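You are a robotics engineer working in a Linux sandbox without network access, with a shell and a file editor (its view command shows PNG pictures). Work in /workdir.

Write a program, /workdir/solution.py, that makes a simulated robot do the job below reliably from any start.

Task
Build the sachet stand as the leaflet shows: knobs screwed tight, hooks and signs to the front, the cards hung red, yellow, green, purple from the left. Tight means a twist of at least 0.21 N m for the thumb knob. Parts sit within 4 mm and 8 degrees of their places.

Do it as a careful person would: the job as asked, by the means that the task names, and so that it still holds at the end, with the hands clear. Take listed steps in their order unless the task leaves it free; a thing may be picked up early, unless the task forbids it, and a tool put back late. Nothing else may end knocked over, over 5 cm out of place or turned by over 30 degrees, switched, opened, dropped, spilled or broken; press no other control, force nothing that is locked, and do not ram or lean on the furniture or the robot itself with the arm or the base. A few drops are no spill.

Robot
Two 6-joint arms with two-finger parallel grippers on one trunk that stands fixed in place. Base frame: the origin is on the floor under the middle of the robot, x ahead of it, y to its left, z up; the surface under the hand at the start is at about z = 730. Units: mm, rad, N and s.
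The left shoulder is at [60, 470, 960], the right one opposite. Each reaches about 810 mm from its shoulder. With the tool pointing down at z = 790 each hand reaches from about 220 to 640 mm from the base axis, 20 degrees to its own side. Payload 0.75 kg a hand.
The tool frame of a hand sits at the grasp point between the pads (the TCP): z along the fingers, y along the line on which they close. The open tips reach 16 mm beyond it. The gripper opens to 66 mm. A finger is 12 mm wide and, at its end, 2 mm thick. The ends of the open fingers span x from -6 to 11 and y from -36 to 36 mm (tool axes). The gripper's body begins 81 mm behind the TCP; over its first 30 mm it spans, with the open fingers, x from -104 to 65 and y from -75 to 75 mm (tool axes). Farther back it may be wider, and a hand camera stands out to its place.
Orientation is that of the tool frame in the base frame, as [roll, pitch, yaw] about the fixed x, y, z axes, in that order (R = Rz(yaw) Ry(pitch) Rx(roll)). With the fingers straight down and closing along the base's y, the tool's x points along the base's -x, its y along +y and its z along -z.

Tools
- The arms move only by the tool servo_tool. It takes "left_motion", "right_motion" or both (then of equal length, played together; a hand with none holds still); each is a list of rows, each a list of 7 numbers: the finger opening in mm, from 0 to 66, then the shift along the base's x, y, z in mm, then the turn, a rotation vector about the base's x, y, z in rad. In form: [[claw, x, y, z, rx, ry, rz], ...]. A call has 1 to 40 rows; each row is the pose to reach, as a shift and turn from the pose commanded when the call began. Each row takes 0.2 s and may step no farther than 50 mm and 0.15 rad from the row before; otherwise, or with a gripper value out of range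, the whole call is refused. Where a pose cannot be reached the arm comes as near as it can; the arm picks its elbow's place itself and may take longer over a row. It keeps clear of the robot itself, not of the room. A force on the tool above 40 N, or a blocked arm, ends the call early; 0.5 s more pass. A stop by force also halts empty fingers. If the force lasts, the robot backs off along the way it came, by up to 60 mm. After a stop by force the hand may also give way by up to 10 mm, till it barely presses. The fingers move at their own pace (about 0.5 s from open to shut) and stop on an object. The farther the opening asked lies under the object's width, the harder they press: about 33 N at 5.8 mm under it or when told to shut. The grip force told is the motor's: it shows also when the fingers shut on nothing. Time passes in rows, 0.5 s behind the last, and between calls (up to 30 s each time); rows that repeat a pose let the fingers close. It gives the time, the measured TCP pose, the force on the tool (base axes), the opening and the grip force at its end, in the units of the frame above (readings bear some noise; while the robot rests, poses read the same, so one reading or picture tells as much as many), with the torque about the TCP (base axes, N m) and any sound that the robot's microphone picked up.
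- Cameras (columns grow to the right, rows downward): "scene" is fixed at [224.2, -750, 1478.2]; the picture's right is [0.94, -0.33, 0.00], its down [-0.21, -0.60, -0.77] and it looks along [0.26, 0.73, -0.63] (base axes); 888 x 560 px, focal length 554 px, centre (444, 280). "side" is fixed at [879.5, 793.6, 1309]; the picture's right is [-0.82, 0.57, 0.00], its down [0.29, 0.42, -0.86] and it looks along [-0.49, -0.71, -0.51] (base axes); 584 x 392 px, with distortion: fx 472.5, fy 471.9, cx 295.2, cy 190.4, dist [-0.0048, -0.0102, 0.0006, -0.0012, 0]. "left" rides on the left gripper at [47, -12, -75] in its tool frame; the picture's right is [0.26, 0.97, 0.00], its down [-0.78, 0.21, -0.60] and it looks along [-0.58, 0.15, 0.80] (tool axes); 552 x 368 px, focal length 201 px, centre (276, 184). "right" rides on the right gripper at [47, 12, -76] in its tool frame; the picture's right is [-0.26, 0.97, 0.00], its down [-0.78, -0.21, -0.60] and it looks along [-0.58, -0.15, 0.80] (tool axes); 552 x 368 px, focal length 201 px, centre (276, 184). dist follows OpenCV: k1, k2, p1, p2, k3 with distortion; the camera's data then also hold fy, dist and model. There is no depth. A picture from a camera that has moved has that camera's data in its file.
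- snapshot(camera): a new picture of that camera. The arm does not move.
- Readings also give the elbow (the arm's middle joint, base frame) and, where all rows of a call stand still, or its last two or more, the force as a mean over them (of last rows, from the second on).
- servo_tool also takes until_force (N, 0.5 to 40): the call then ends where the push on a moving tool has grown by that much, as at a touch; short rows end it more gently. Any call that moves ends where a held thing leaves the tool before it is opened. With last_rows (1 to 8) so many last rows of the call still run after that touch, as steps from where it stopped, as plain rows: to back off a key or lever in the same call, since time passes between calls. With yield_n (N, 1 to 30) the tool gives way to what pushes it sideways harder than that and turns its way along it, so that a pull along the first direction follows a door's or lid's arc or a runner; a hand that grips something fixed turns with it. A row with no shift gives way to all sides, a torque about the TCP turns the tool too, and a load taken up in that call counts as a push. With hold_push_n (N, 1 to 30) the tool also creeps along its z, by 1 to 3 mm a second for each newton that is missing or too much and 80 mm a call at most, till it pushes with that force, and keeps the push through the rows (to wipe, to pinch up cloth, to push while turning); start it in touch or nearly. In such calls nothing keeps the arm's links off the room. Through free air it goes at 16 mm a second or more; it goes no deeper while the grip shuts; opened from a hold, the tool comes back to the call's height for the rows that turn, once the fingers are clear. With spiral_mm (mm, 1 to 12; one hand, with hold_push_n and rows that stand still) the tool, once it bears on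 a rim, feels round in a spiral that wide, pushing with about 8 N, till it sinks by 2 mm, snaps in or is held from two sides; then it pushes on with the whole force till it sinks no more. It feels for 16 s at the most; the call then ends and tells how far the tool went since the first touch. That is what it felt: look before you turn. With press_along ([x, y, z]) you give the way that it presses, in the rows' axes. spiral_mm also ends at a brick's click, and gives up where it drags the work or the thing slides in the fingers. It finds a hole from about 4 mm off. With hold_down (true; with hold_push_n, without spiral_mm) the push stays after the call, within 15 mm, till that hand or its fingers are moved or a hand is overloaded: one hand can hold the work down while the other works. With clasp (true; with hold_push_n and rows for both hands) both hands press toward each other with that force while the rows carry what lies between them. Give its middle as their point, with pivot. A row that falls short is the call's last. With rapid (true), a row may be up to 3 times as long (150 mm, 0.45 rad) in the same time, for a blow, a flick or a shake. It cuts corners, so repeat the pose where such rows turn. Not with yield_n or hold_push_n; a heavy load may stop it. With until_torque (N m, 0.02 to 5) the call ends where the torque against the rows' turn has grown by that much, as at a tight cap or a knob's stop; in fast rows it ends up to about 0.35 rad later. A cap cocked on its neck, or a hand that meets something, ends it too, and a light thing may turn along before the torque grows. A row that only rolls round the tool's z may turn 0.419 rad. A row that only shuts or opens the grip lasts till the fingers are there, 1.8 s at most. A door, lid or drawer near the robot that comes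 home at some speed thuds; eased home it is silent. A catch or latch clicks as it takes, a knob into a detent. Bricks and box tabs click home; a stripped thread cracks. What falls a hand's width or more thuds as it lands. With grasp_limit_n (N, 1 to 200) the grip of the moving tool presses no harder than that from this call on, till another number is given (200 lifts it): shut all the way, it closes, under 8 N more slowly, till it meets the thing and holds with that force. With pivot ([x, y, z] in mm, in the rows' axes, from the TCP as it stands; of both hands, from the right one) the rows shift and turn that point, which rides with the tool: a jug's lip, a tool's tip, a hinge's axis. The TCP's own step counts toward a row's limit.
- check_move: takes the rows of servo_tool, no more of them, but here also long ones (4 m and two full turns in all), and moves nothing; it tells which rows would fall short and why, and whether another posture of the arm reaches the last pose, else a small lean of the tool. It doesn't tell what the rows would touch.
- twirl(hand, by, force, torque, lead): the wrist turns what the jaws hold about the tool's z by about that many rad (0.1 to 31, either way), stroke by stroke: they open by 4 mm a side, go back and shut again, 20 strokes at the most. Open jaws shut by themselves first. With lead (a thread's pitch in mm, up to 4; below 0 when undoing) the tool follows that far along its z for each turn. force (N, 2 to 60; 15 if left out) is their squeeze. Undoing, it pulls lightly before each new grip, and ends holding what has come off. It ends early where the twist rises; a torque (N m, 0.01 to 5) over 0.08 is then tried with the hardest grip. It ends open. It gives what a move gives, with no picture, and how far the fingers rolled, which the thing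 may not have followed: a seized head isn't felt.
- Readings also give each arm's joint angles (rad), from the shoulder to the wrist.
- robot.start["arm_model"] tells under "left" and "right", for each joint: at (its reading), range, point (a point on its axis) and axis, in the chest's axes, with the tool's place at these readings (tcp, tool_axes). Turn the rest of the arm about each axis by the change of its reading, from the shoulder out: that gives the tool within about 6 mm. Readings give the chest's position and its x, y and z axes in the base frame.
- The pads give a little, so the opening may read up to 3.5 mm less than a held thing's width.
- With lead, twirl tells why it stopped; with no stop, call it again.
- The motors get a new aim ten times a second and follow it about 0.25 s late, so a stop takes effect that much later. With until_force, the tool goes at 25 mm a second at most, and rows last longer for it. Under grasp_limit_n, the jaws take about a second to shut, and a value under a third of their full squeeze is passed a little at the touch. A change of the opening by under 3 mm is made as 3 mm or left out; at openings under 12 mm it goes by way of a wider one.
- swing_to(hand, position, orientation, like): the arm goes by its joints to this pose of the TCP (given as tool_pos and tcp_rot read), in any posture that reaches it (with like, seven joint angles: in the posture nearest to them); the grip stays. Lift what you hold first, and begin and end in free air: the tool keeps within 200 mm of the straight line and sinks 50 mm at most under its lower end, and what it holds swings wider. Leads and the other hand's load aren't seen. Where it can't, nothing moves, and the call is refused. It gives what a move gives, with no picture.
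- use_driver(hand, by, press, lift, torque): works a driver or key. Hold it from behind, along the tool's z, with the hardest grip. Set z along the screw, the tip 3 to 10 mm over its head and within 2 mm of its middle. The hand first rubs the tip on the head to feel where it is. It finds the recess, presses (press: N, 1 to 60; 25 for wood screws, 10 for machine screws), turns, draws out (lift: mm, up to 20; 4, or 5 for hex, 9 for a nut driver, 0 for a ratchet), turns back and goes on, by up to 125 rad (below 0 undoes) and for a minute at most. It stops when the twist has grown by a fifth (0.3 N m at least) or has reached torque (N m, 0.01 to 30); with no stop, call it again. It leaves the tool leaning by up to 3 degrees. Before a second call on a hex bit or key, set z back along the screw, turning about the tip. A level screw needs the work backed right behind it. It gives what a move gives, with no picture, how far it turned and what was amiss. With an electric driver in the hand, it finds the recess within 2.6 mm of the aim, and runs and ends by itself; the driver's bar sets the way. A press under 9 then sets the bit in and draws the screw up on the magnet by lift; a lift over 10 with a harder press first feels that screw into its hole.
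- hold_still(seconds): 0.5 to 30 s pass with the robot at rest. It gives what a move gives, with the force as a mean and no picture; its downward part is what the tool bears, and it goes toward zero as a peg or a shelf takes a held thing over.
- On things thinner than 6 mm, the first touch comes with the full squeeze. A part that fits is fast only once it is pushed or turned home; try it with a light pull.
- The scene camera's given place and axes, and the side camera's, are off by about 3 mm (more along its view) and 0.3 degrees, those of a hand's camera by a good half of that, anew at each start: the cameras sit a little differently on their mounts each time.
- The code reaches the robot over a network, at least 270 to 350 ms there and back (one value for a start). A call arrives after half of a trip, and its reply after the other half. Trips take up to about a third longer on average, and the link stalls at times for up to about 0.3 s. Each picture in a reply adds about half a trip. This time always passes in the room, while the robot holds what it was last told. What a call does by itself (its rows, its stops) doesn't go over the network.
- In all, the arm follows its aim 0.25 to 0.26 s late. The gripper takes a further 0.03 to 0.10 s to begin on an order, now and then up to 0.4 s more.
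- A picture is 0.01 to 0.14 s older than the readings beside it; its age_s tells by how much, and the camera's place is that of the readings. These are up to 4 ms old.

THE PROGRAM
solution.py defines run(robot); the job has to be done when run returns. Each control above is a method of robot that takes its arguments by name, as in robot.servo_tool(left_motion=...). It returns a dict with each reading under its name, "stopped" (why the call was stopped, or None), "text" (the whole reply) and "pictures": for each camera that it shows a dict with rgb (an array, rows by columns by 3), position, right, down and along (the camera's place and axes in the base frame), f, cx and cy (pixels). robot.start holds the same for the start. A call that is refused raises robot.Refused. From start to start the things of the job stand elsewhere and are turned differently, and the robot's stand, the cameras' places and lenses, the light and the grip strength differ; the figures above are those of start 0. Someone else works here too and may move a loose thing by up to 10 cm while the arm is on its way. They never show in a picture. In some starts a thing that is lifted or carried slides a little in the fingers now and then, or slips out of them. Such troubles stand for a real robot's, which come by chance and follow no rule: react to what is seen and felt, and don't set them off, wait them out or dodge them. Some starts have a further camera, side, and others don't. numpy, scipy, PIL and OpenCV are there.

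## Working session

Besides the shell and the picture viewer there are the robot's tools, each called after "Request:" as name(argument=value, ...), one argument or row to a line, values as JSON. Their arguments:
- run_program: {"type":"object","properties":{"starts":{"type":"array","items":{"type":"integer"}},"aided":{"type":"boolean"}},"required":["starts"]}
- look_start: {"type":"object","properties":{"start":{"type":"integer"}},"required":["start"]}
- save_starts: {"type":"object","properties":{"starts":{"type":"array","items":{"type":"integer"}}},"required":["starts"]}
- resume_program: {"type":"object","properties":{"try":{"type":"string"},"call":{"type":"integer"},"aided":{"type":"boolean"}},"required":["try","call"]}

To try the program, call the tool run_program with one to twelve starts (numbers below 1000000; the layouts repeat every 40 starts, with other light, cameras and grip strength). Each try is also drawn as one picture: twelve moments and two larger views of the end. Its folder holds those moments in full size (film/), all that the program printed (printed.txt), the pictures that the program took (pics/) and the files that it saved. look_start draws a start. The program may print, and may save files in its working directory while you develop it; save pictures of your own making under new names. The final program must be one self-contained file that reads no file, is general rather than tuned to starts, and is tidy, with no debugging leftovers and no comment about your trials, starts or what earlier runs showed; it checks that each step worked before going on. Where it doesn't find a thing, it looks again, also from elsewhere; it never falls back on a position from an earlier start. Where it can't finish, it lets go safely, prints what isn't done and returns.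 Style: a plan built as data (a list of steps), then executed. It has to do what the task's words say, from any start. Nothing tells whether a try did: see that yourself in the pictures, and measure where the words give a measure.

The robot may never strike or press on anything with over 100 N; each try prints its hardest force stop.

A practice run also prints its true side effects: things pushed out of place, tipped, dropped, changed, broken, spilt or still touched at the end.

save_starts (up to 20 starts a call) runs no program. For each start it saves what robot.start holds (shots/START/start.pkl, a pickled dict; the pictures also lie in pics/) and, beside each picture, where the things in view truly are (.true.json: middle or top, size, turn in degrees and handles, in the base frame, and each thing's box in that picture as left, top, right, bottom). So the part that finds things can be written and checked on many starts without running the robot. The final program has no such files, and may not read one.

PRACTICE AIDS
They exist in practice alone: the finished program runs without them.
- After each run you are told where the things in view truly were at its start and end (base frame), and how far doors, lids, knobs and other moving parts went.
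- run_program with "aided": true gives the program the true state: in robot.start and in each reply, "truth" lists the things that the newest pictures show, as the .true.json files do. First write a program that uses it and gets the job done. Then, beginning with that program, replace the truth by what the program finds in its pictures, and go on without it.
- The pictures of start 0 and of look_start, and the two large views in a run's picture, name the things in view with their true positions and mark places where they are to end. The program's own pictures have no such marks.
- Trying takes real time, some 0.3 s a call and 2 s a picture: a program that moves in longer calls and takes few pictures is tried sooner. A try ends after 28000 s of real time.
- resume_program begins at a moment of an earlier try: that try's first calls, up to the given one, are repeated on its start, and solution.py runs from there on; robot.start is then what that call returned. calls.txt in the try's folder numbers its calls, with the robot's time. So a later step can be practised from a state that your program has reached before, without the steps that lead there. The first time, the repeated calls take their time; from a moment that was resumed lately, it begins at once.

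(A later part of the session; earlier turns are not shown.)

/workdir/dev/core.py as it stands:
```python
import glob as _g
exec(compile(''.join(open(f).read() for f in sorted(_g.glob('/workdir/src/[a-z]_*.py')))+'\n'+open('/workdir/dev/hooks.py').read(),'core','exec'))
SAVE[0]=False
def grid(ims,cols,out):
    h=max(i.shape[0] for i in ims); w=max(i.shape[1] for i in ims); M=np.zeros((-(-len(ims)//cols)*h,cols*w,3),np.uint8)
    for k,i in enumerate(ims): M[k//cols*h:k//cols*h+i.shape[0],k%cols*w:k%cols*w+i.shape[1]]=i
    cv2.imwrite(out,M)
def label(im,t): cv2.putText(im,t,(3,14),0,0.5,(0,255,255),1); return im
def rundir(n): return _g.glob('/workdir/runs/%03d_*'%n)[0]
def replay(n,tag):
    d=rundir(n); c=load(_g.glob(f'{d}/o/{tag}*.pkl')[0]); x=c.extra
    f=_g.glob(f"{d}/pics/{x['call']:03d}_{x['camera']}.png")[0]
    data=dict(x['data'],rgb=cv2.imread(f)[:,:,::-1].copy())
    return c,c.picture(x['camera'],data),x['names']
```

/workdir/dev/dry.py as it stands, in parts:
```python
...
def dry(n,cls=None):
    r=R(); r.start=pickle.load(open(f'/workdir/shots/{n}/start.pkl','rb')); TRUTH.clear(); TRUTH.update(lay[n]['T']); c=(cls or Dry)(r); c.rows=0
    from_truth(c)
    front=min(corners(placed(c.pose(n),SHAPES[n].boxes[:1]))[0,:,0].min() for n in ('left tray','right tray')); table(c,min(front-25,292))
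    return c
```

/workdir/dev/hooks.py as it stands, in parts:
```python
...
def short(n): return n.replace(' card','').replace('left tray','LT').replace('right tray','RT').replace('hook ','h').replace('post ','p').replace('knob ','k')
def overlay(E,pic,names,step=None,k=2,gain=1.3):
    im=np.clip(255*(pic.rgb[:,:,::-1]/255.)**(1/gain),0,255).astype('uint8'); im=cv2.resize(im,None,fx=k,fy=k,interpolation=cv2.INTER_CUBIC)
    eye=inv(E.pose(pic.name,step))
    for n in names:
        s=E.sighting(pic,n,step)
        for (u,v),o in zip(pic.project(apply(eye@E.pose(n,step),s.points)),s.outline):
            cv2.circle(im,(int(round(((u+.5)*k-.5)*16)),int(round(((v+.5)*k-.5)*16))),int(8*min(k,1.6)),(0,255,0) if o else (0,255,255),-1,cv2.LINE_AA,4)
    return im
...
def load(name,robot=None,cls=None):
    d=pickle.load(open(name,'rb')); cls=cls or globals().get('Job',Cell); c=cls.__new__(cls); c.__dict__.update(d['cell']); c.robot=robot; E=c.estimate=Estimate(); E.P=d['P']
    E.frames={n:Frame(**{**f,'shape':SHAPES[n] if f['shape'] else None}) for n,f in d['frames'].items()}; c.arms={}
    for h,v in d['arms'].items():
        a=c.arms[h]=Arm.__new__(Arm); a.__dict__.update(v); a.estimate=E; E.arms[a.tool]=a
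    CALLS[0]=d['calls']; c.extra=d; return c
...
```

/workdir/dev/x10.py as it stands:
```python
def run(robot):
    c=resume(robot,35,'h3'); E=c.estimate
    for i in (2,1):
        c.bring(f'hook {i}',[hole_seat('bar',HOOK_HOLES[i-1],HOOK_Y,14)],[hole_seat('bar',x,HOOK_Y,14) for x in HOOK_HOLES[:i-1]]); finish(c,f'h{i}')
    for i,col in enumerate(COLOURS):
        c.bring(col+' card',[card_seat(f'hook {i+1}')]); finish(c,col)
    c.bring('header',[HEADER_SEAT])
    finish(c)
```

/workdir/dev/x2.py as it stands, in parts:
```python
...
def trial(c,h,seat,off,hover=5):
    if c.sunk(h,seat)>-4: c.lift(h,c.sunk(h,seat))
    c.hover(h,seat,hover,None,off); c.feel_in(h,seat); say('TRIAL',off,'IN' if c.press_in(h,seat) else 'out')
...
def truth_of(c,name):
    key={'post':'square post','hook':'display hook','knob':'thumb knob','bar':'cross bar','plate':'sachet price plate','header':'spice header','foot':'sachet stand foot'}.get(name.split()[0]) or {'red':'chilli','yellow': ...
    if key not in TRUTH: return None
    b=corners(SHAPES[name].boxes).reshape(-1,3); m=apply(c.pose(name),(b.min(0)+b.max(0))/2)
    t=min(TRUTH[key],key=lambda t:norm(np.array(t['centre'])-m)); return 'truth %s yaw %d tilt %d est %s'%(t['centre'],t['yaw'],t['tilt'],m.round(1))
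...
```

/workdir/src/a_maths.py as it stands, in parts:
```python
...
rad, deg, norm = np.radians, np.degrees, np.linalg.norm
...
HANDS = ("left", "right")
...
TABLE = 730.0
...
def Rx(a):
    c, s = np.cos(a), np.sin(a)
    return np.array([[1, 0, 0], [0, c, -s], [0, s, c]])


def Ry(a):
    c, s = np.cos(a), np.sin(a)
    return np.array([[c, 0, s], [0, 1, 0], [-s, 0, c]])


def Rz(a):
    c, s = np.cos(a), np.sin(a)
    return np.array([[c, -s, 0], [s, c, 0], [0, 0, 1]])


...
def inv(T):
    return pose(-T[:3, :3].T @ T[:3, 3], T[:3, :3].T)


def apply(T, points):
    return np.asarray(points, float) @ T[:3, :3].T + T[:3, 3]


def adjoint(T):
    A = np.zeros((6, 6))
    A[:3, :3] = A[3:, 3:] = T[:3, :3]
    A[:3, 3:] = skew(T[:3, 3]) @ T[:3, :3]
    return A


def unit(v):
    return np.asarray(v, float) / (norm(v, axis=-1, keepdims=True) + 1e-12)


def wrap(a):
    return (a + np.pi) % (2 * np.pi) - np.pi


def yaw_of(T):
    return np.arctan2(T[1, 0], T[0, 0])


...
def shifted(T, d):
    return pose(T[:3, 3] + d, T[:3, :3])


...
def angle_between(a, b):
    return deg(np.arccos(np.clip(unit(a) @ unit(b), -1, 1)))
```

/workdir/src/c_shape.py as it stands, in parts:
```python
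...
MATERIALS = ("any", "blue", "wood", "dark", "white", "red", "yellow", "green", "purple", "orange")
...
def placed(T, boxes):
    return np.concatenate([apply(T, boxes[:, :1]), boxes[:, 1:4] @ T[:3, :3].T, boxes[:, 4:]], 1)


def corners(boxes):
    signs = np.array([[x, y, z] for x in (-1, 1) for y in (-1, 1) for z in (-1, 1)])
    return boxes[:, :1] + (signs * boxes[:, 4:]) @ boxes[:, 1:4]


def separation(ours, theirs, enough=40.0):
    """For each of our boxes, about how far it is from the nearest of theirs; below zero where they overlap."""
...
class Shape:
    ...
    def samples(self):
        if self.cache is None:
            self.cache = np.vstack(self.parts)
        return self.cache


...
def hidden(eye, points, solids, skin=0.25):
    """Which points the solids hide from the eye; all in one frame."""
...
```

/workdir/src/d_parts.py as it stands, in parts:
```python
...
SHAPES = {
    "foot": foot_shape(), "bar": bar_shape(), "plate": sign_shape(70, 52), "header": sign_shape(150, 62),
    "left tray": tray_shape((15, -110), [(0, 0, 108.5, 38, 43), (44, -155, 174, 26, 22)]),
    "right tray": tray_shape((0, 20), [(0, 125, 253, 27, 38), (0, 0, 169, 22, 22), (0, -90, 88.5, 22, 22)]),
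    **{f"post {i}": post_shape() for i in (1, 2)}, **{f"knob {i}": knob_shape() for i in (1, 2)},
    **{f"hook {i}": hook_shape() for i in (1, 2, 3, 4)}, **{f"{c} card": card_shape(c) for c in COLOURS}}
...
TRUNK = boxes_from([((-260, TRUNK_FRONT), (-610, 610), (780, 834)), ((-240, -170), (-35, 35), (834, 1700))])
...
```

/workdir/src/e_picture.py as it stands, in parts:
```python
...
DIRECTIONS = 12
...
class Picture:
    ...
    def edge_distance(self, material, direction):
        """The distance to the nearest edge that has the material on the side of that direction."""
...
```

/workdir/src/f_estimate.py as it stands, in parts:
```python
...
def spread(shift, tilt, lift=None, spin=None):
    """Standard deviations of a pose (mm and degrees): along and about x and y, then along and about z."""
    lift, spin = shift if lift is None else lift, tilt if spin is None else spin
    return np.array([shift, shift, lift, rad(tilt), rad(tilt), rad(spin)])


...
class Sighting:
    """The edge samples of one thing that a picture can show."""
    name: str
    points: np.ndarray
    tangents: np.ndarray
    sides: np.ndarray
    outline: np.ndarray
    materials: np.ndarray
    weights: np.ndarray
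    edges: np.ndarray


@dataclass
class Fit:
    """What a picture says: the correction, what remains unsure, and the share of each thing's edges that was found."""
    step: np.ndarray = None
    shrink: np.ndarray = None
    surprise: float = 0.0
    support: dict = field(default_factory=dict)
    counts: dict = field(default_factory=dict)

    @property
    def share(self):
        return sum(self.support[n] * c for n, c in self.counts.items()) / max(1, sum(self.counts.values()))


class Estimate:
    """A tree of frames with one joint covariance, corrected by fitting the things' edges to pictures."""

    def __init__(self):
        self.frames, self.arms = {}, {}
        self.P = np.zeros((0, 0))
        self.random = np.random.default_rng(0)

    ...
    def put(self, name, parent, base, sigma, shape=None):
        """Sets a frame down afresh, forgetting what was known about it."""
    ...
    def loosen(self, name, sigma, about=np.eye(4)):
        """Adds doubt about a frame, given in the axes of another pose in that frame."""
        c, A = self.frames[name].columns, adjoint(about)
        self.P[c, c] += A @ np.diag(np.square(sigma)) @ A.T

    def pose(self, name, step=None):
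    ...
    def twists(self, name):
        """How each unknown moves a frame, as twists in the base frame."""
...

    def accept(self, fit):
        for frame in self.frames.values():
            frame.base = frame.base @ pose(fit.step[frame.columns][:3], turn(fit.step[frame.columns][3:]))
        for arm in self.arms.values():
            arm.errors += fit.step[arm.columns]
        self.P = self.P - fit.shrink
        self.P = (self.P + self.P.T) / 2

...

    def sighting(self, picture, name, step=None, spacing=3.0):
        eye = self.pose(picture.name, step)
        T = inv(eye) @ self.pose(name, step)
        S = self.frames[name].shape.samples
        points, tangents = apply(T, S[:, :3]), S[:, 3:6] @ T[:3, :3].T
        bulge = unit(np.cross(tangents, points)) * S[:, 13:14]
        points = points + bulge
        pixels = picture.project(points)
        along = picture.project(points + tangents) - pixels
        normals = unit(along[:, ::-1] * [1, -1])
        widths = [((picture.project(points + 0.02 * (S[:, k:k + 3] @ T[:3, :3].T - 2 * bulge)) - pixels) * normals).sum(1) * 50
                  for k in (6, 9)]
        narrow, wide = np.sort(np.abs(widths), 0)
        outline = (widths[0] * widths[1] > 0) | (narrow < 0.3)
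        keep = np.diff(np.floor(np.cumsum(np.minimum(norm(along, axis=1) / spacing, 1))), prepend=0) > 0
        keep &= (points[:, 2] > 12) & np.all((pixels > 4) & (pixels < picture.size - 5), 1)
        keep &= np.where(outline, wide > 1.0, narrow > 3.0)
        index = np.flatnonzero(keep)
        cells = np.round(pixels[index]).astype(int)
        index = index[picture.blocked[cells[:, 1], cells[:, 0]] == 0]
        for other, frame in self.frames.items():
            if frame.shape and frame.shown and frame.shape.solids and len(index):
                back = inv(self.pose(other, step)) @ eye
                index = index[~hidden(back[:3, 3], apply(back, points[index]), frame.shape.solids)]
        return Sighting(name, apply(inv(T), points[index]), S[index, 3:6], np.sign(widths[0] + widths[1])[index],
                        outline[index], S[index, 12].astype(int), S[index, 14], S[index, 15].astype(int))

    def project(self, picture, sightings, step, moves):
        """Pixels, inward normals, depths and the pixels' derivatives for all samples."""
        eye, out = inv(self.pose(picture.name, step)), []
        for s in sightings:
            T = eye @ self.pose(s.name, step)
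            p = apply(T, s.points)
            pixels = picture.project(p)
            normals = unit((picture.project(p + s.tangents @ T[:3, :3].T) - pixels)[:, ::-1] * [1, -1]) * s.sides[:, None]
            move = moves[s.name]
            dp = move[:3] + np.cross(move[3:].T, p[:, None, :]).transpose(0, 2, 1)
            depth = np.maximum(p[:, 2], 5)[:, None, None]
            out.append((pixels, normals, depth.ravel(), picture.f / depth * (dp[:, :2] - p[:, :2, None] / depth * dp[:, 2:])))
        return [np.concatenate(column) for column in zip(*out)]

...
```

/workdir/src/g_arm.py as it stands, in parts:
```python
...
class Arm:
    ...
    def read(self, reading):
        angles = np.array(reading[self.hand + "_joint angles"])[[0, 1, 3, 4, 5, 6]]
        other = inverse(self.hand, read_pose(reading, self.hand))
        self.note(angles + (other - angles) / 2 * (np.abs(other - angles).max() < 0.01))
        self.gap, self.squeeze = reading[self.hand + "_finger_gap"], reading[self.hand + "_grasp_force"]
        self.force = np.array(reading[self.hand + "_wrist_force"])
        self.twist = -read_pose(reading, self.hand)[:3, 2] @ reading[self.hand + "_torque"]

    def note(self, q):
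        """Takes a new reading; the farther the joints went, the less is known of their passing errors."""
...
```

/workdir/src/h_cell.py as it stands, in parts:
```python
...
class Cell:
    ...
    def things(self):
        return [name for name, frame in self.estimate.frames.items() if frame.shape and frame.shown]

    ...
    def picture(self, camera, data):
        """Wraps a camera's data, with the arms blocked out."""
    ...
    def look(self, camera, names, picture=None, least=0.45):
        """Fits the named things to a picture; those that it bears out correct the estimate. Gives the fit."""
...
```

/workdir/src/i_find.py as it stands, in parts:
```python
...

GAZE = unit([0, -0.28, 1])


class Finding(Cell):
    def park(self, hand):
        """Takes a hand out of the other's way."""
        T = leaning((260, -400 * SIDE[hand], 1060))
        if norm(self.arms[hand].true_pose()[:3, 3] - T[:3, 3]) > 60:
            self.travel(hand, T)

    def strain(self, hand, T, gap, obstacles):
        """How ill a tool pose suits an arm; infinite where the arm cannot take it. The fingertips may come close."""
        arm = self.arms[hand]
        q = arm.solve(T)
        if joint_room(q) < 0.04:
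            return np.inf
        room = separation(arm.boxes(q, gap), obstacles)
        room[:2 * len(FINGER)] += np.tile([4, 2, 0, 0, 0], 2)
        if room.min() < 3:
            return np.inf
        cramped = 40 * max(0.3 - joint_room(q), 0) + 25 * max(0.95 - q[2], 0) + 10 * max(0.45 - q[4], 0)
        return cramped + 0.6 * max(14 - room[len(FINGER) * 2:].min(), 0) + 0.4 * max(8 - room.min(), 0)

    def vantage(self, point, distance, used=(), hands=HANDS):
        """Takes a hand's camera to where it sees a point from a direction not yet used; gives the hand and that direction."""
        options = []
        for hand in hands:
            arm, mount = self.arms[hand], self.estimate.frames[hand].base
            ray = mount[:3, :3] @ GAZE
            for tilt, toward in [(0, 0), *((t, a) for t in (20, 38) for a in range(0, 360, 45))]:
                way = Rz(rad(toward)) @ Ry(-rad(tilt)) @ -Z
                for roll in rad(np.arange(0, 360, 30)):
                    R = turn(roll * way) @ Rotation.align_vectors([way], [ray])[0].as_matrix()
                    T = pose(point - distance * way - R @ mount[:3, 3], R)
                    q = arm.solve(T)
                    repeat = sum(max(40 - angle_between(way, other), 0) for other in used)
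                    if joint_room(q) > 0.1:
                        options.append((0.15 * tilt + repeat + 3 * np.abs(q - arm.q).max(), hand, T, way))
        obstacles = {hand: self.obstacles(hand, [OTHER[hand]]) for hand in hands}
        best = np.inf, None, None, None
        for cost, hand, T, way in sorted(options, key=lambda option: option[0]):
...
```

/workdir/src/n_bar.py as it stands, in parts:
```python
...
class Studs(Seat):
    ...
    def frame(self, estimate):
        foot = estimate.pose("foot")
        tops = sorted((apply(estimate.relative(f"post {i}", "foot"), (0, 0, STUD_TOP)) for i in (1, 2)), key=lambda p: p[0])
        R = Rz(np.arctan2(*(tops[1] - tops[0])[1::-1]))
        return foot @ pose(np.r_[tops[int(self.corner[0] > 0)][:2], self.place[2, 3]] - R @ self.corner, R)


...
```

View /workdir/v/m.png

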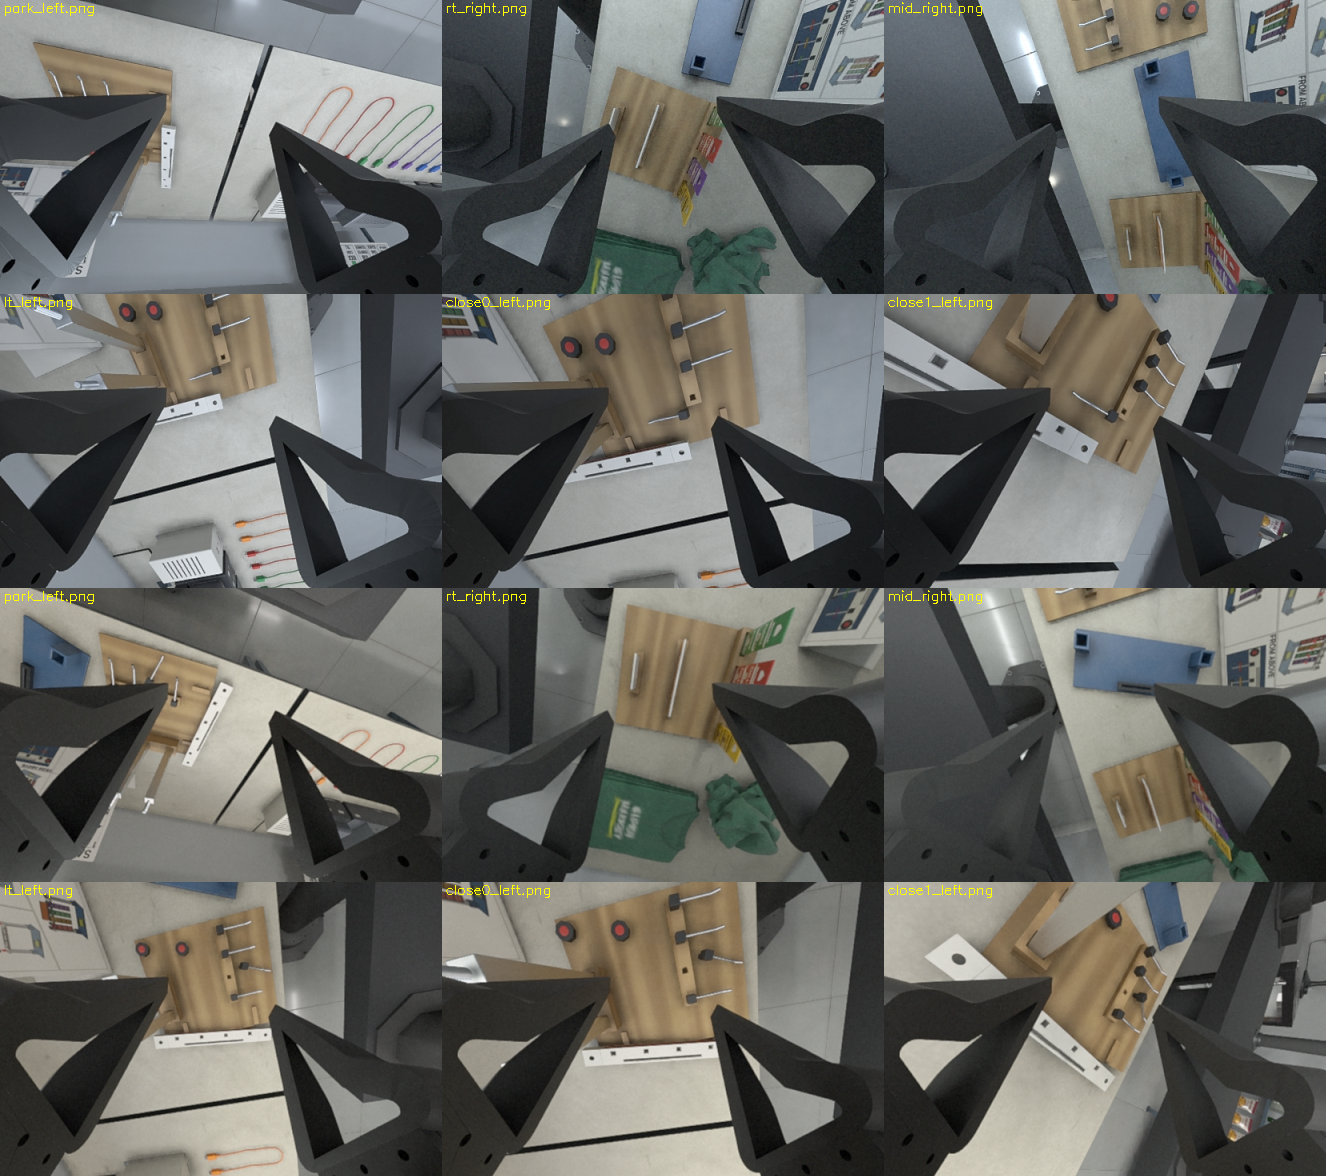

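```bash
cd /workdir && python3 - <<'E'
s=open('src/f_estimate.py').read()
old=s[s.index('    def sighting(self'):s.index('    def project(self')]
new='''    def sighting(self, picture, name, step=None):
        """The samples that lie in the picture and are hidden neither by an arm nor by a thing."""
        eye = self.pose(picture.name, step)
        T = inv(eye) @ self.pose(name, step)
        s = facing(picture, name, T)
        points = apply(T, s.points)
        pixels = picture.project(points)
        index = np.flatnonzero((points[:, 2] > 12) & np.all((pixels > 4) & (pixels < picture.size - 5), 1))
        cells = np.round(pixels[index]).astype(int)
        index = index[picture.blocked[cells[:, 1], cells[:, 0]] == 0]
        for other, frame in self.frames.items():
            if frame.shape and frame.shown and frame.shape.solids and len(index):
                back = inv(self.pose(other, step)) @ eye
                index = index[~hidden(back[:3, 3], apply(back, points[index]), frame.shape.solids)]
        return s.only(index)

'''
s=s.replace(old,new)
s=s.replace('''        s = facing(picture, name, T)''','''        s = facing(picture, name, self.frames[name].shape, T)''')
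s=s.replace('''    edges: np.ndarray

''','''    edges: np.ndarray

    def only(self, index):
        return Sighting(self.name, *(column[index] for column in list(vars(self).values())[1:]))


def facing(picture, name, shape, T):
    """A shape's edge samples, three pixels apart, that stand out when it has this pose in the camera's frame."""
    S = shape.samples
    points, tangents = apply(T, S[:, :3]), S[:, 3:6] @ T[:3, :3].T
    bulge = unit(np.cross(tangents, points)) * S[:, 13:14]
    points = points + bulge
    pixels = picture.project(points)
    along = picture.project(points + tangents) - pixels
    normals = unit(along[:, ::-1] * [1, -1])
    widths = [((picture.project(points + 0.02 * (S[:, k:k + 3] @ T[:3, :3].T - 2 * bulge)) - pixels) * normals).sum(1) * 50
              for k in (6, 9)]
    narrow, wide = np.sort(np.abs(widths), 0)
    outline = (widths[0] * widths[1] > 0) | (narrow < 0.3)
    keep = np.diff(np.floor(np.cumsum(np.minimum(norm(along, axis=1) / 3, 1))), prepend=0) > 0
    return Sighting(name, apply(inv(T), points), S[:, 3:6], np.sign(widths[0] + widths[1]), outline, S[:, 12].astype(int),
                    S[:, 14], S[:, 15].astype(int)).only(keep & np.where(outline, wide > 1.0, narrow > 3.0))

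''',1)
open('src/f_estimate.py','w').write(s)

s=open('src/i_find.py').read()
s=s.replace('''GAZE = unit([0, -0.28, 1])
''','''GAZE = unit([0, -0.28, 1])


@dataclass
class Rest:
    """One way for a thing to lie: its turn, the height of its middle over the table, and the doubt about both."""
    attitude: np.ndarray
    height: float
    lift: float = 0.1
    tilts: tuple = (0.05, 0.05)
    yaws: tuple = (-180, 180)


LEVEL = np.eye(3)
RESTS = {
    "foot": [Rest(LEVEL, 25)],
    "left tray": [Rest(LEVEL, 21.5, yaws=(-120, -60))],
    "right tray": [Rest(LEVEL, 19, yaws=(-120, -60))],
    "bar": [Rest(LEVEL, 18, 5, (13, 2.5))],
    "knob": [Rest(LEVEL, 16, 0.3, (0.5, 0.5), (0, 45))],
    "hook": [Rest(Rx(rad(12)), 17, 3, (6, 2)), Rest(Ry(rad(95)), 17, 5, (6, 8)), Rest(Ry(rad(-95)), 17, 5, (6, 8))]}


def middle_of(name):
    points = corners(SHAPES[name].boxes).reshape(-1, 3)
    return (points.min(0) + points.max(0)) / 2


def sweep(picture, eye, name, rest, centre, reach):
    """Scores a thing's edges against a picture at every place and yaw of a patch of table; gives the best poses."""
    shape, middle, back = SHAPES[name], middle_of(name), inv(eye)
    size = norm(corners(shape.boxes)[..., :2] - middle[:2], axis=2).max()
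    step = float(np.clip(size / 22 + 1.5, 2.5, 9))
    grid = np.stack(np.meshgrid(*(np.arange(-r, r + 1, step) for r in np.broadcast_to(reach, 2)), [0]), -1).reshape(-1, 3)
    shifts, centre = (grid @ back[:3, :3].T).astype(np.float32), np.r_[centre[:2], TABLE + rest.height]
    used = np.unique(shape.samples[:, 12].astype(int))
    layers = np.stack([picture.edge_distance(MATERIALS[m], b) for m in used for b in range(DIRECTIONS)])
    layers = np.pad(np.where(picture.blocked > 0, 254, np.minimum(layers, 250)), ((0, 0), (1, 1), (1, 1)), constant_values=254)
    width, height = picture.size + 2
    scale = max(0.6 * step * picture.f / norm(centre - eye[:3, 3]), 1.3)
    table = np.exp(-0.5 * (np.arange(256) / 4 / scale) ** 2).astype(np.float32) - 0.35
    table[254], random, found = 0, np.random.default_rng(0), []
    for yaw in np.arange(*rad(rest.yaws), 1.4 * step / size):
        R = Rz(yaw) @ rest.attitude
        T = pose(centre - R @ middle, R)
        C = back @ T
        s = facing(picture, name, shape, C)
        s = s.only(~hidden(inv(C)[:3, 3], s.points, shape.solids))
        weights, order = s.weights * np.where(s.outline, 1, 0.4), random.permutation(len(s.points))
        alive, scores = np.arange(len(grid)), np.zeros(len(grid))
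        for some, share in ((order[:20], 8), (order[20:130], 10)):
            points = apply(C, s.points[some]).astype(np.float32) + shifts[alive, None]
            tangents = (s.tangents[some] @ C[:3, :3].T * s.sides[some, None]).astype(np.float32)
            u, v = (points[..., k] / np.maximum(points[..., 2], 10) for k in (0, 1))
            bins = np.arctan2(u * tangents[:, 2] - tangents[:, 0], tangents[:, 1] - v * tangents[:, 2]) * (DIRECTIONS / 2 / np.pi)
            layer = np.searchsorted(used, s.materials[some]) * DIRECTIONS + (bins + DIRECTIONS + 0.5).astype(np.int32) % DIRECTIONS
            u = np.clip(u * picture.f + picture.centre[0] + 1.5, 0, width - 1).astype(np.int32)
            v = np.clip(v * picture.f + picture.centre[1] + 1.5, 0, height - 1).astype(np.int32)
            scores[alive] += table[layers.ravel()[(layer * height + v) * width + u]] @ weights[some]
            alive = alive[np.argsort(-scores[alive])[:len(alive) // share + 3]]
        found += [(scores[i] / max(weights[order[:130]].sum(), 1), shifted(T, grid[i])) for i in alive[:25]]
    return found, step, size
''')
s+='''
    def guesses(self, picture, name, rests, centre, reach, most):
        """The likeliest few poses of a thing, with their doubts, that differ and leave room for the other things."""
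        others = [placed(self.pose(n), SHAPES[n].boxes) for n in self.things() if n != name]
        others, middle, found, out = np.concatenate([TRUNK, *others]), middle_of(name), [], []
        for rest in rests:
            poses, step, size = sweep(picture, self.pose(picture.name), name, rest, centre, reach)
            doubt = np.r_[0.6 * step, 0.6 * step, rest.lift, rad(rest.tilts), step / size]
            found += [(score, T, rest, doubt) for score, T in poses]
        probes = middle + size * np.eye(3)[:2] * (name.split()[0] != "knob")
        for score, T, rest, doubt in sorted(found, key=lambda f: -f[0])[:400]:
            if len(out) < most and score > 0.03 and all(np.abs(apply(T, probes) - apply(U, probes)).max() > 3 * step for U, _, _ in out):
                if separation(placed(T, SHAPES[name].boxes), others).min() > -2 - step - rest.lift:
                    out.append((T, doubt, pose(middle, rest.attitude.T)))
        return out

    def spot(self, picture, name, guesses, marks=(), least=0.55):
        """Sets a thing down at the guess that the picture bears out best, if any is good enough."""
        estimate, trials = self.estimate, []

        def assume(T, doubt, about):
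            estimate.put(name, None, T, np.zeros(6), SHAPES[name])
            estimate.loosen(name, doubt, about)
            estimate.ride(name, picture.name)

        for guess in guesses:
            assume(*guess)
            fit = estimate.fit(picture, [name, *marks])
            trials.append(((fit.support[name] - least) * np.sqrt(fit.counts[name]), fit, guess))
        merit, fit, guess = max(trials, key=lambda trial: trial[0], default=(0, None, None))
        if merit <= 0.3:
            if name in estimate.frames:
                estimate.frames[name].shown = False
            return 0.0
        assume(*guess)
        estimate.accept(fit)
        return merit
'''
open('src/i_find.py','w').write(s)
s=open('src/f_estimate.py').read()
s=s.replace('''    def accept(self, fit):''','''    def ride(self, name, camera):
        """A thing that was just found in a picture shares that camera's doubt, but for its height and its tilt."""
        c, A = self.frames[name].columns, np.eye(len(self.P))
        T, eye, S = self.pose(name), self.pose(camera)[:3, 3], self.twists(camera)
        move, ray = S[:3] + np.cross(S[3:].T, T[:3, 3]).T, T[:3, 3] - eye
        level = np.vstack([move - np.outer(ray / ray[2], move[2]), np.outer(Z, S[5])])
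        A[c] += adjoint(pose(R=T[:3, :3].T)) @ level
        self.P = A @ self.P @ A.T

    def accept(self, fit):''')
open('src/f_estimate.py','w').write(s)
E
cat > dev/surv.py <<'E'
exec(open('/workdir/dev/dry.py').read())
class Off(Job):
    def show_pic(s,run,n,tag):
        f=_g.glob(f'/workdir/runs/{run:03d}_start{n}/o/{tag}*.pkl')[0]; d=pickle.load(open(f,'rb'))
        for h in HANDS: s.arms[h].note(d['arms'][h]['q']); s.arms[h].gap=d['arms'][h]['gap']
        return s.picture(d['camera'],dict(d['data'],rgb=cv2.imread(f[:-3]+'png')[:,:,::-1].copy()))
def fresh(n,cls=Off):
    r=R(); r.start=pickle.load(open(f'/workdir/shots/{n}/start.pkl','rb')); return cls(r),r.start
def true_poses(n):
    c=dry(n); return {k:c.pose(k) for k in c.things()}
def err(c,name,tp):
    m=middle_of(name); return '%4.1f/%4.1f'%(norm((apply(c.pose(name),m)-apply(tp[name],m))[:2]),abs(deg(wrap(yaw_of(c.pose(name))-yaw_of(tp[name])))))
E
cat > /tmp/t.py <<'E'
exec(open('/workdir/dev/surv.py').read())
Zn={'foot':((460,-50),(200,250)),'left tray':((450,280),(160,220)),'right tray':((450,-380),(160,220))}
for n in range(40):
    tp=true_poses(n); o='%2d'%n
    for cam in ('scene','side'):
        c,st_=fresh(n)
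        if cam not in st_['pictures']: continue
        p=c.picture(cam,st_['pictures'][cam]); t=time.process_time()
        for name,(ce,re) in Zn.items():
            g=c.guesses(p,name,RESTS[name],np.array(ce),np.array(re),4); m=c.spot(p,name,g)
            o+=' | %4.1f %s'%(m,err(c,name,tp) if m else '    -    ')
        o+=' %.1fs  '%(time.process_time()-t)
    print(o,flush=True)
E
python3 /tmp/t.py
```

```text
 0 |  4.6  8.2/ 0.2 |  4.2  6.5/ 0.2 |  5.9  4.9/ 0.3 1.7s   |  4.3 10.7/ 0.6 |  2.0 27.4/ 0.2 |  3.2 12.9/ 0.1 1.4s  
 1 |  4.7 15.8/ 0.2 |  3.2 17.1/ 0.4 |  5.9 10.9/ 0.1 1.7s   |  6.0  9.1/ 0.6 |  4.9  8.1/ 0.5 |  5.4  3.6/ 0.1 1.3s  
 2 |  6.2 11.2/ 0.1 |  2.8  8.3/ 0.0 |  5.0 12.8/ 0.0 1.7s   |  4.8 14.6/ 0.3 |  3.1 11.9/ 0.6 |  3.7 16.9/ 0.1 1.1s  
 3 |  4.1  7.4/ 0.3 |  4.8  4.4/ 0.1 |  4.0  8.9/ 0.5 1.4s   |  5.7  9.6/ 0.3 |  4.9 11.2/ 0.4 |  4.3  3.1/ 0.5 1.5s  
 4 |  3.5 10.3/ 0.8 |  5.9  2.8/ 0.0 |  4.7  6.1/ 0.2 1.4s   |  5.0 12.3/ 0.2 |  5.2  6.4/ 0.2 |  3.9 12.9/ 0.2 1.2s  
 5 |  4.1  2.1/ 0.3 |  4.3  4.4/ 0.5 |  5.5  1.9/ 0.2 1.4s   |  4.9 10.0/ 0.2 |  4.8  3.8/ 0.0 |  4.0 11.2/ 0.1 1.1s  
 6 |  6.9  4.2/ 0.3 |  4.4  5.7/ 0.6 |  5.8  2.1/ 0.0 1.6s   |  5.2  6.8/ 0.3 |  2.6  2.6/ 0.5 |  3.9  7.1/ 0.2 1.4s  
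 7 |  6.0 10.0/ 1.0 |  3.9  5.5/ 0.8 |  5.2  9.8/ 0.1 1.7s   |  4.6  7.3/ 0.1 |  4.3  3.0/ 0.1 |  4.8  1.5/ 0.5 1.3s  
 8 |  5.2  8.6/ 0.7 |  4.4  3.8/ 0.1 |  4.8  9.6/ 0.3 1.3s   |  5.2  7.6/ 0.1 |  4.8  3.3/ 0.1 |  3.8  9.5/ 0.0 1.2s  
 9 |  6.2  5.0/ 0.0 |  5.7  0.8/ 0.1 |  3.3  5.3/ 0.2 1.6s   |  2.7  8.9/ 0.3 |  4.7  7.2/ 0.6 |  4.2  2.2/ 0.1 1.3s  
10 |  6.4  4.1/ 0.2 |  2.9  3.0/ 0.5 |  5.9  5.2/ 0.1 1.7s   |  5.2 10.2/ 0.4 |  4.3  4.0/ 0.5 |  4.2  9.2/ 0.3 1.4s  
11 |  3.1  6.3/ 0.1 |  1.9  4.3/ 0.3 |  3.1  2.9/ 0.5 1.5s   |  5.7  9.5/ 0.3 |  4.3  7.4/ 0.0 |  4.9  5.1/ 0.1 1.4s  
12 |  4.9  5.4/ 0.1 |  6.0  3.5/ 0.3 |  5.6  7.1/ 0.4 1.6s   |  4.5  9.5/ 0.6 |  4.0  8.1/ 0.6 |  4.2  9.5/ 0.8 1.1s  
13 |  6.1  4.5/ 0.1 |  2.8  6.6/ 0.0 |  7.3  4.0/ 0.2 1.7s   |  4.0  9.4/ 1.0 |  3.9 10.0/ 0.5 |  2.0 18.4/ 1.3 1.0s  
14 |  6.2 10.6/ 0.1 |  5.3  9.8/ 0.4 |  5.9  5.0/ 0.5 1.5s   |  5.5 10.1/ 0.8 |  2.9  4.6/ 0.5 |  4.5 10.4/ 0.6 1.1s  
15 |  5.8 15.5/ 0.2 |  5.6 13.1/ 0.2 |  3.1 17.1/ 0.2 1.4s   |  2.2  8.3/ 0.2 |  5.0  9.9/ 0.5 |  2.7  4.9/ 0.5 1.4s  
16 |  1.2  4.8/ 0.2 |  5.7  8.3/ 0.4 |  3.1 43.1/ 0.2 1.7s   |  4.6  8.1/ 0.7 |  4.1  2.0/ 0.5 |  4.4  8.1/ 0.0 1.3s  
17 |  6.4 10.6/ 0.3 |  3.8  9.3/ 0.2 |  6.2  6.0/ 0.3 2.1s   |  4.4 21.6/ 0.1 |  5.1  9.1/ 0.6 |  3.4 17.3/ 0.3 1.2s  
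18 |  5.1 12.5/ 0.8 |  4.5 14.8/ 0.4 |  6.0  7.7/ 0.6 1.9s   |  5.2  9.9/ 0.3 |  3.5  3.4/ 0.0 |  3.8 10.0/ 0.1 1.2s  
19 |  5.7 11.1/ 0.6 |  4.4 21.0/ 0.0 |  5.1  7.5/ 0.0 1.8s   |  4.9 12.0/ 0.3 |  0.5  2.6/ 0.5 |  3.9 11.1/ 0.3 1.3s  
20 |  6.7  6.5/ 0.2 |  5.2  8.9/ 0.3 |  6.3  5.5/ 1.0 1.9s   |  5.4  7.7/ 0.4 |  5.4  1.6/ 0.0 |  4.2  8.3/ 0.9 1.4s  
21 |  3.4 11.5/ 0.0 |  5.2 11.6/ 0.7 |  3.9 13.5/ 0.2 1.5s   |  5.1  3.8/ 0.2 |  5.8  3.4/ 0.3 |  4.2  4.5/ 0.4 1.4s  
22 |  6.3  1.0/ 0.5 |  1.9  3.3/ 0.1 |  6.0  2.0/ 0.2 2.0s   |  5.2  7.3/ 0.3 |  5.7  3.0/ 0.2 |  3.8  8.0/ 0.4 1.4s  
23 |  6.2  2.3/ 0.4 |  4.9  2.7/ 0.7 |  4.8  2.1/ 0.1 1.9s   |  2.8 10.6/ 0.5 |  2.1  4.6/ 0.4 |  3.8  8.7/ 0.1 1.3s  
24 |  6.6  8.0/ 0.3 |  2.6  8.7/ 0.4 |  7.2  5.5/ 0.2 1.9s   |  5.3  7.1/ 0.1 |  6.5  2.9/ 0.3 |  3.1  9.5/ 0.1 1.4s  
25 |  4.3 18.8/ 1.0 |  4.0 16.0/ 0.5 |  3.5 20.7/ 0.7 1.4s   |  3.6 10.0/ 0.5 |  2.5  3.0/ 0.2 |  3.2 10.0/ 0.7 1.2s  
26 |  6.5  1.5/ 0.4 |  5.9  3.4/ 0.4 |  4.2  5.9/ 0.3 1.8s   |  4.9 13.5/ 0.4 |  4.8  8.2/ 0.0 |  3.6 10.4/ 0.3 1.4s  
27 |  5.1 13.7/ 0.2 |  3.6 13.6/ 0.7 |  4.8  7.1/ 0.1 2.0s   |  5.1  8.8/ 0.1 |  0.6  3.3/ 0.3 |  3.7  8.8/ 0.0 1.5s  
28 |  4.8  4.3/ 0.3 |  2.5  2.7/ 0.4 |  1.6 167.0/23.2 1.5s   |  4.7  6.7/ 0.4 |  3.2  5.8/ 0.6 |  3.7  2.5/ 0.2 1.5s  
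29 |  5.6  5.1/ 0.5 |  2.9  8.2/ 0.2 |  3.6  5.6/ 0.6 1.7s   |  4.2  9.2/ 0.5 |  5.3  7.6/ 0.2 |  3.5  4.4/ 0.5 1.4s  
30 |  5.0 17.2/ 0.1 |  3.1 21.6/ 1.0 |  4.2 17.0/ 0.4 1.4s   |  5.4 13.2/ 0.1 |  0.5  4.2/ 0.3 |  3.6 11.9/ 0.3 1.4s  
31 |  0.0     -     |  5.7  0.8/ 0.2 |  3.8  5.4/ 0.6 1.5s   |  4.7  8.6/ 0.2 |  5.0  1.3/ 0.1 |  3.6 10.2/ 0.2 1.1s  
32 |  4.9  7.2/ 0.7 |  4.1  5.6/ 0.4 |  4.4  2.8/ 0.1 2.1s   |  5.1  7.5/ 0.6 |  5.5  1.5/ 0.5 |  3.9  6.8/ 0.1 1.5s  
33 |  4.3  3.5/ 0.2 |  4.5  2.6/ 0.1 |  2.9  0.9/ 1.0 1.5s   |  5.2  7.1/ 0.1 |  5.1  3.7/ 0.4 |  3.2 10.5/ 0.2 1.4s  
34 |  6.5  2.6/ 0.0 |  5.7  2.3/ 0.5 |  4.6  7.6/ 0.5 2.0s   |  5.3  7.7/ 0.1 |  3.2  5.6/ 0.2 |  3.9  1.8/ 0.3 1.6s  
35 |  3.5 14.1/ 1.0 |  3.2  8.2/ 0.5 |  2.9 10.3/ 0.0 1.5s   |  4.5 10.9/ 0.3 |  0.8  5.2/ 0.4 |  4.3 10.0/ 0.3 1.2s  
36 |  2.4  6.0/ 2.3 |  5.6  1.6/ 0.4 |  3.4  2.9/ 0.1 1.1s   |  4.9 10.4/ 0.4 |  6.3  6.3/ 0.1 |  3.6 11.6/ 0.5 1.1s  
37 |  7.3  2.6/ 0.3 |  7.1  0.9/ 0.3 |  4.6  6.7/ 0.3 1.5s   |  4.6  6.4/ 0.5 |  4.5  4.9/ 0.3 |  4.1  2.7/ 0.6 1.5s  
38 |  2.0  4.9/ 0.2 |  2.6  7.5/ 0.8 |  6.1  3.5/ 0.4 1.6s   |  5.2 12.5/ 0.2 |  4.6  4.0/ 0.7 |  4.1 12.0/ 0.5 1.4s  
39 |  3.5  6.0/ 0.3 |  2.5  2.3/ 0.3 |  4.6  5.8/ 0.4 1.5s   |  5.9  7.4/ 0.2 |  5.2  5.6/ 0.5 |  4.8  1.7/ 0.2 1.6s  
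```

```bash
cd /workdir && cat > /tmp/t.py <<'E'
exec(open('/workdir/dev/surv.py').read())
Zn={'foot':((460,-50),(200,250)),'left tray':((450,280),(160,220)),'right tray':((450,-380),(160,220))}
ims=[]
for n in (0,5,9,16,18,22,27):
    tp=true_poses(n); o='%2d'%n
    c,st_=fresh(n); E=c.estimate
    p=c.show_pic(37,n,'park_scene')
    for name,(ce,re) in Zn.items():
        g=c.guesses(p,name,RESTS[name],np.array(ce),np.array(re),4); m=c.spot(p,name,g); o+=' | %4.1f %s'%(m,err(c,name,tp) if m else '    -    ')
    for i,x in ((1,-35),(2,35)): E.put(f'post {i}','left tray',pose((x,0,8)),spread(.4,.5,.1,1),SHAPES['post 1'])
    for tag in ('park_left','lt_left'):
        p=c.show_pic(37,n,tag); f=c.look('left',['left tray','foot','post 1','post 2'],p); o+=' %d/%d'%(100*f.support['left tray'],f.counts['left tray'])
    print(o)
    for tag in ('close0','close1'):
        p=c.show_pic(37,n,tag); f=c.look('left',['left tray','foot','post 1','post 2'],p); o='   %d/%d'%(100*f.support['left tray'],f.counts['left tray'])
        for name in ('bar','knob 1','knob 2','hook 1','hook 2','hook 3','hook 4'):
            if name in E.frames: E.frames[name].shown=False
        for name,ce,re in [('bar',(-70,-110),(110,190))]+[(f'knob {i}',(90,-30),100) for i in (1,2)]+[(f'hook {i}',(42,-175),(130,160)) for i in (1,2,3,4)]:
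            t=time.process_time()
            g=c.guesses(p,name,RESTS[name.split()[0]],apply(c.pose('left tray'),(*ce,0)),np.array(re) if name!='bar' else np.array((190,110)),5); t1=time.process_time()-t; m=c.spot(p,name,g)
            if m:
                key={'bar':'cross bar','knob':'thumb knob','hook':'display hook'}[name.split()[0]]; mid=apply(c.pose(name),middle_of(name)); mid=apply(tp['left tray'],apply(inv(c.pose('left tray')),mid))
                tr=min(lay[n]['T'][key],key=lambda t:norm(mid-t['centre']))
                o+=' | %s %.1f d%.0f y%.0f t%.0f/%d'%(short(name),m,norm(mid-tr['centre']),0 if 'knob' in name else deg(wrap(yaw_of(c.pose(name))-rad(tr['yaw']))),angle_between(c.pose(name)[:3,2],Z),tr['tilt'])
            else: o+=' | %s --'%short(name)
            if name in('bar','hook 4'): o+=' (%.1f %.1f)'%(t1,time.process_time()-t)
        print(o,flush=True); ims.append(label(overlay(E,p,c.things(),k=1)[:260,60:500].copy(),str(n)))
grid(ims,4,'/workdir/v/m.png')
E
python3 /tmp/t.py
```

```text
 0 |  3.1  7.4/ 0.2 |  0.5 104.0/ 1.8 |  6.1  4.1/ 0.3 53/180 39/177
   36/250 | bar 5.8 d68 y0 t27/32 (0.3 0.6) | k1 2.5 d83 y0 t0/0 | k2 2.5 d83 y0 t0/0 | h1 2.5 d18 y-162 t97/3 | h2 2.4 d22 y-148 t92/3 | h3 2.5 d21 y-1 t7/3 | h4 2.1 d25 y-2 t7/3 (1.3 1.4)
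   26/296 | bar 4.8 d75 y3 t37/32 (0.3 0.5) | k1 3.5 d80 y0 t0/0 | k2 3.4 d80 y0 t0/0 | h1 2.7 d25 y-159 t96/3 | h2 2.4 d27 y-170 t100/3 | h3 1.5 d31 y-157 t105/3 | h4 2.5 d25 y136 t94/3 (1.4 1.5)
 5 |  5.8  3.5/ 0.4 |  5.0  1.7/ 0.5 |  4.6  0.5/ 0.3 83/205 91/186
   92/278 | bar 7.1 d1 y-1 t3/0 (0.3 0.7) | k1 2.5 d0 y0 t0/0 | k2 2.4 d1 y0 t0/0 | h1 1.1 d102 y-97 t8/3 | h2 1.0 d135 y-98 t9/3 | h3 1.2 d105 y-98 t11/3 | h4 1.0 d131 y-97 t6/3 (1.4 1.6)
   88/265 | bar 8.3 d0 y-1 t7/0 (0.4 0.8) | k1 2.7 d0 y0 t0/0 | k2 -- | h1 2.1 d13 y-177 t97/3 | h2 2.2 d17 y163 t95/3 | h3 2.2 d15 y-158 t97/3 | h4 2.3 d16 y174 t94/3 (1.2 1.3)Traceback (most recent call last):
  File "/tmp/t.py", line 12, in <module>
    p=c.show_pic(37,n,tag); f=c.look('left',['left tray','foot','post 1','post 2'],p); o+=' %d/%d'%(100*f.support['left tray'],f.counts['left tray'])
                              ~~~~~~^^^^^^^^^^^^^^^^^^^^^^^^^^^^^^^^^^^^^^^^^^^^^^^^^
  File "core", line 2064, in look_
  File "core", line 1212, in look
  File "core", line 699, in fit
  File "core", line 699, in <genexpr>
  File "core", line 670, in sighting
  File "core", line 614, in pose
KeyError: 'foot'
```

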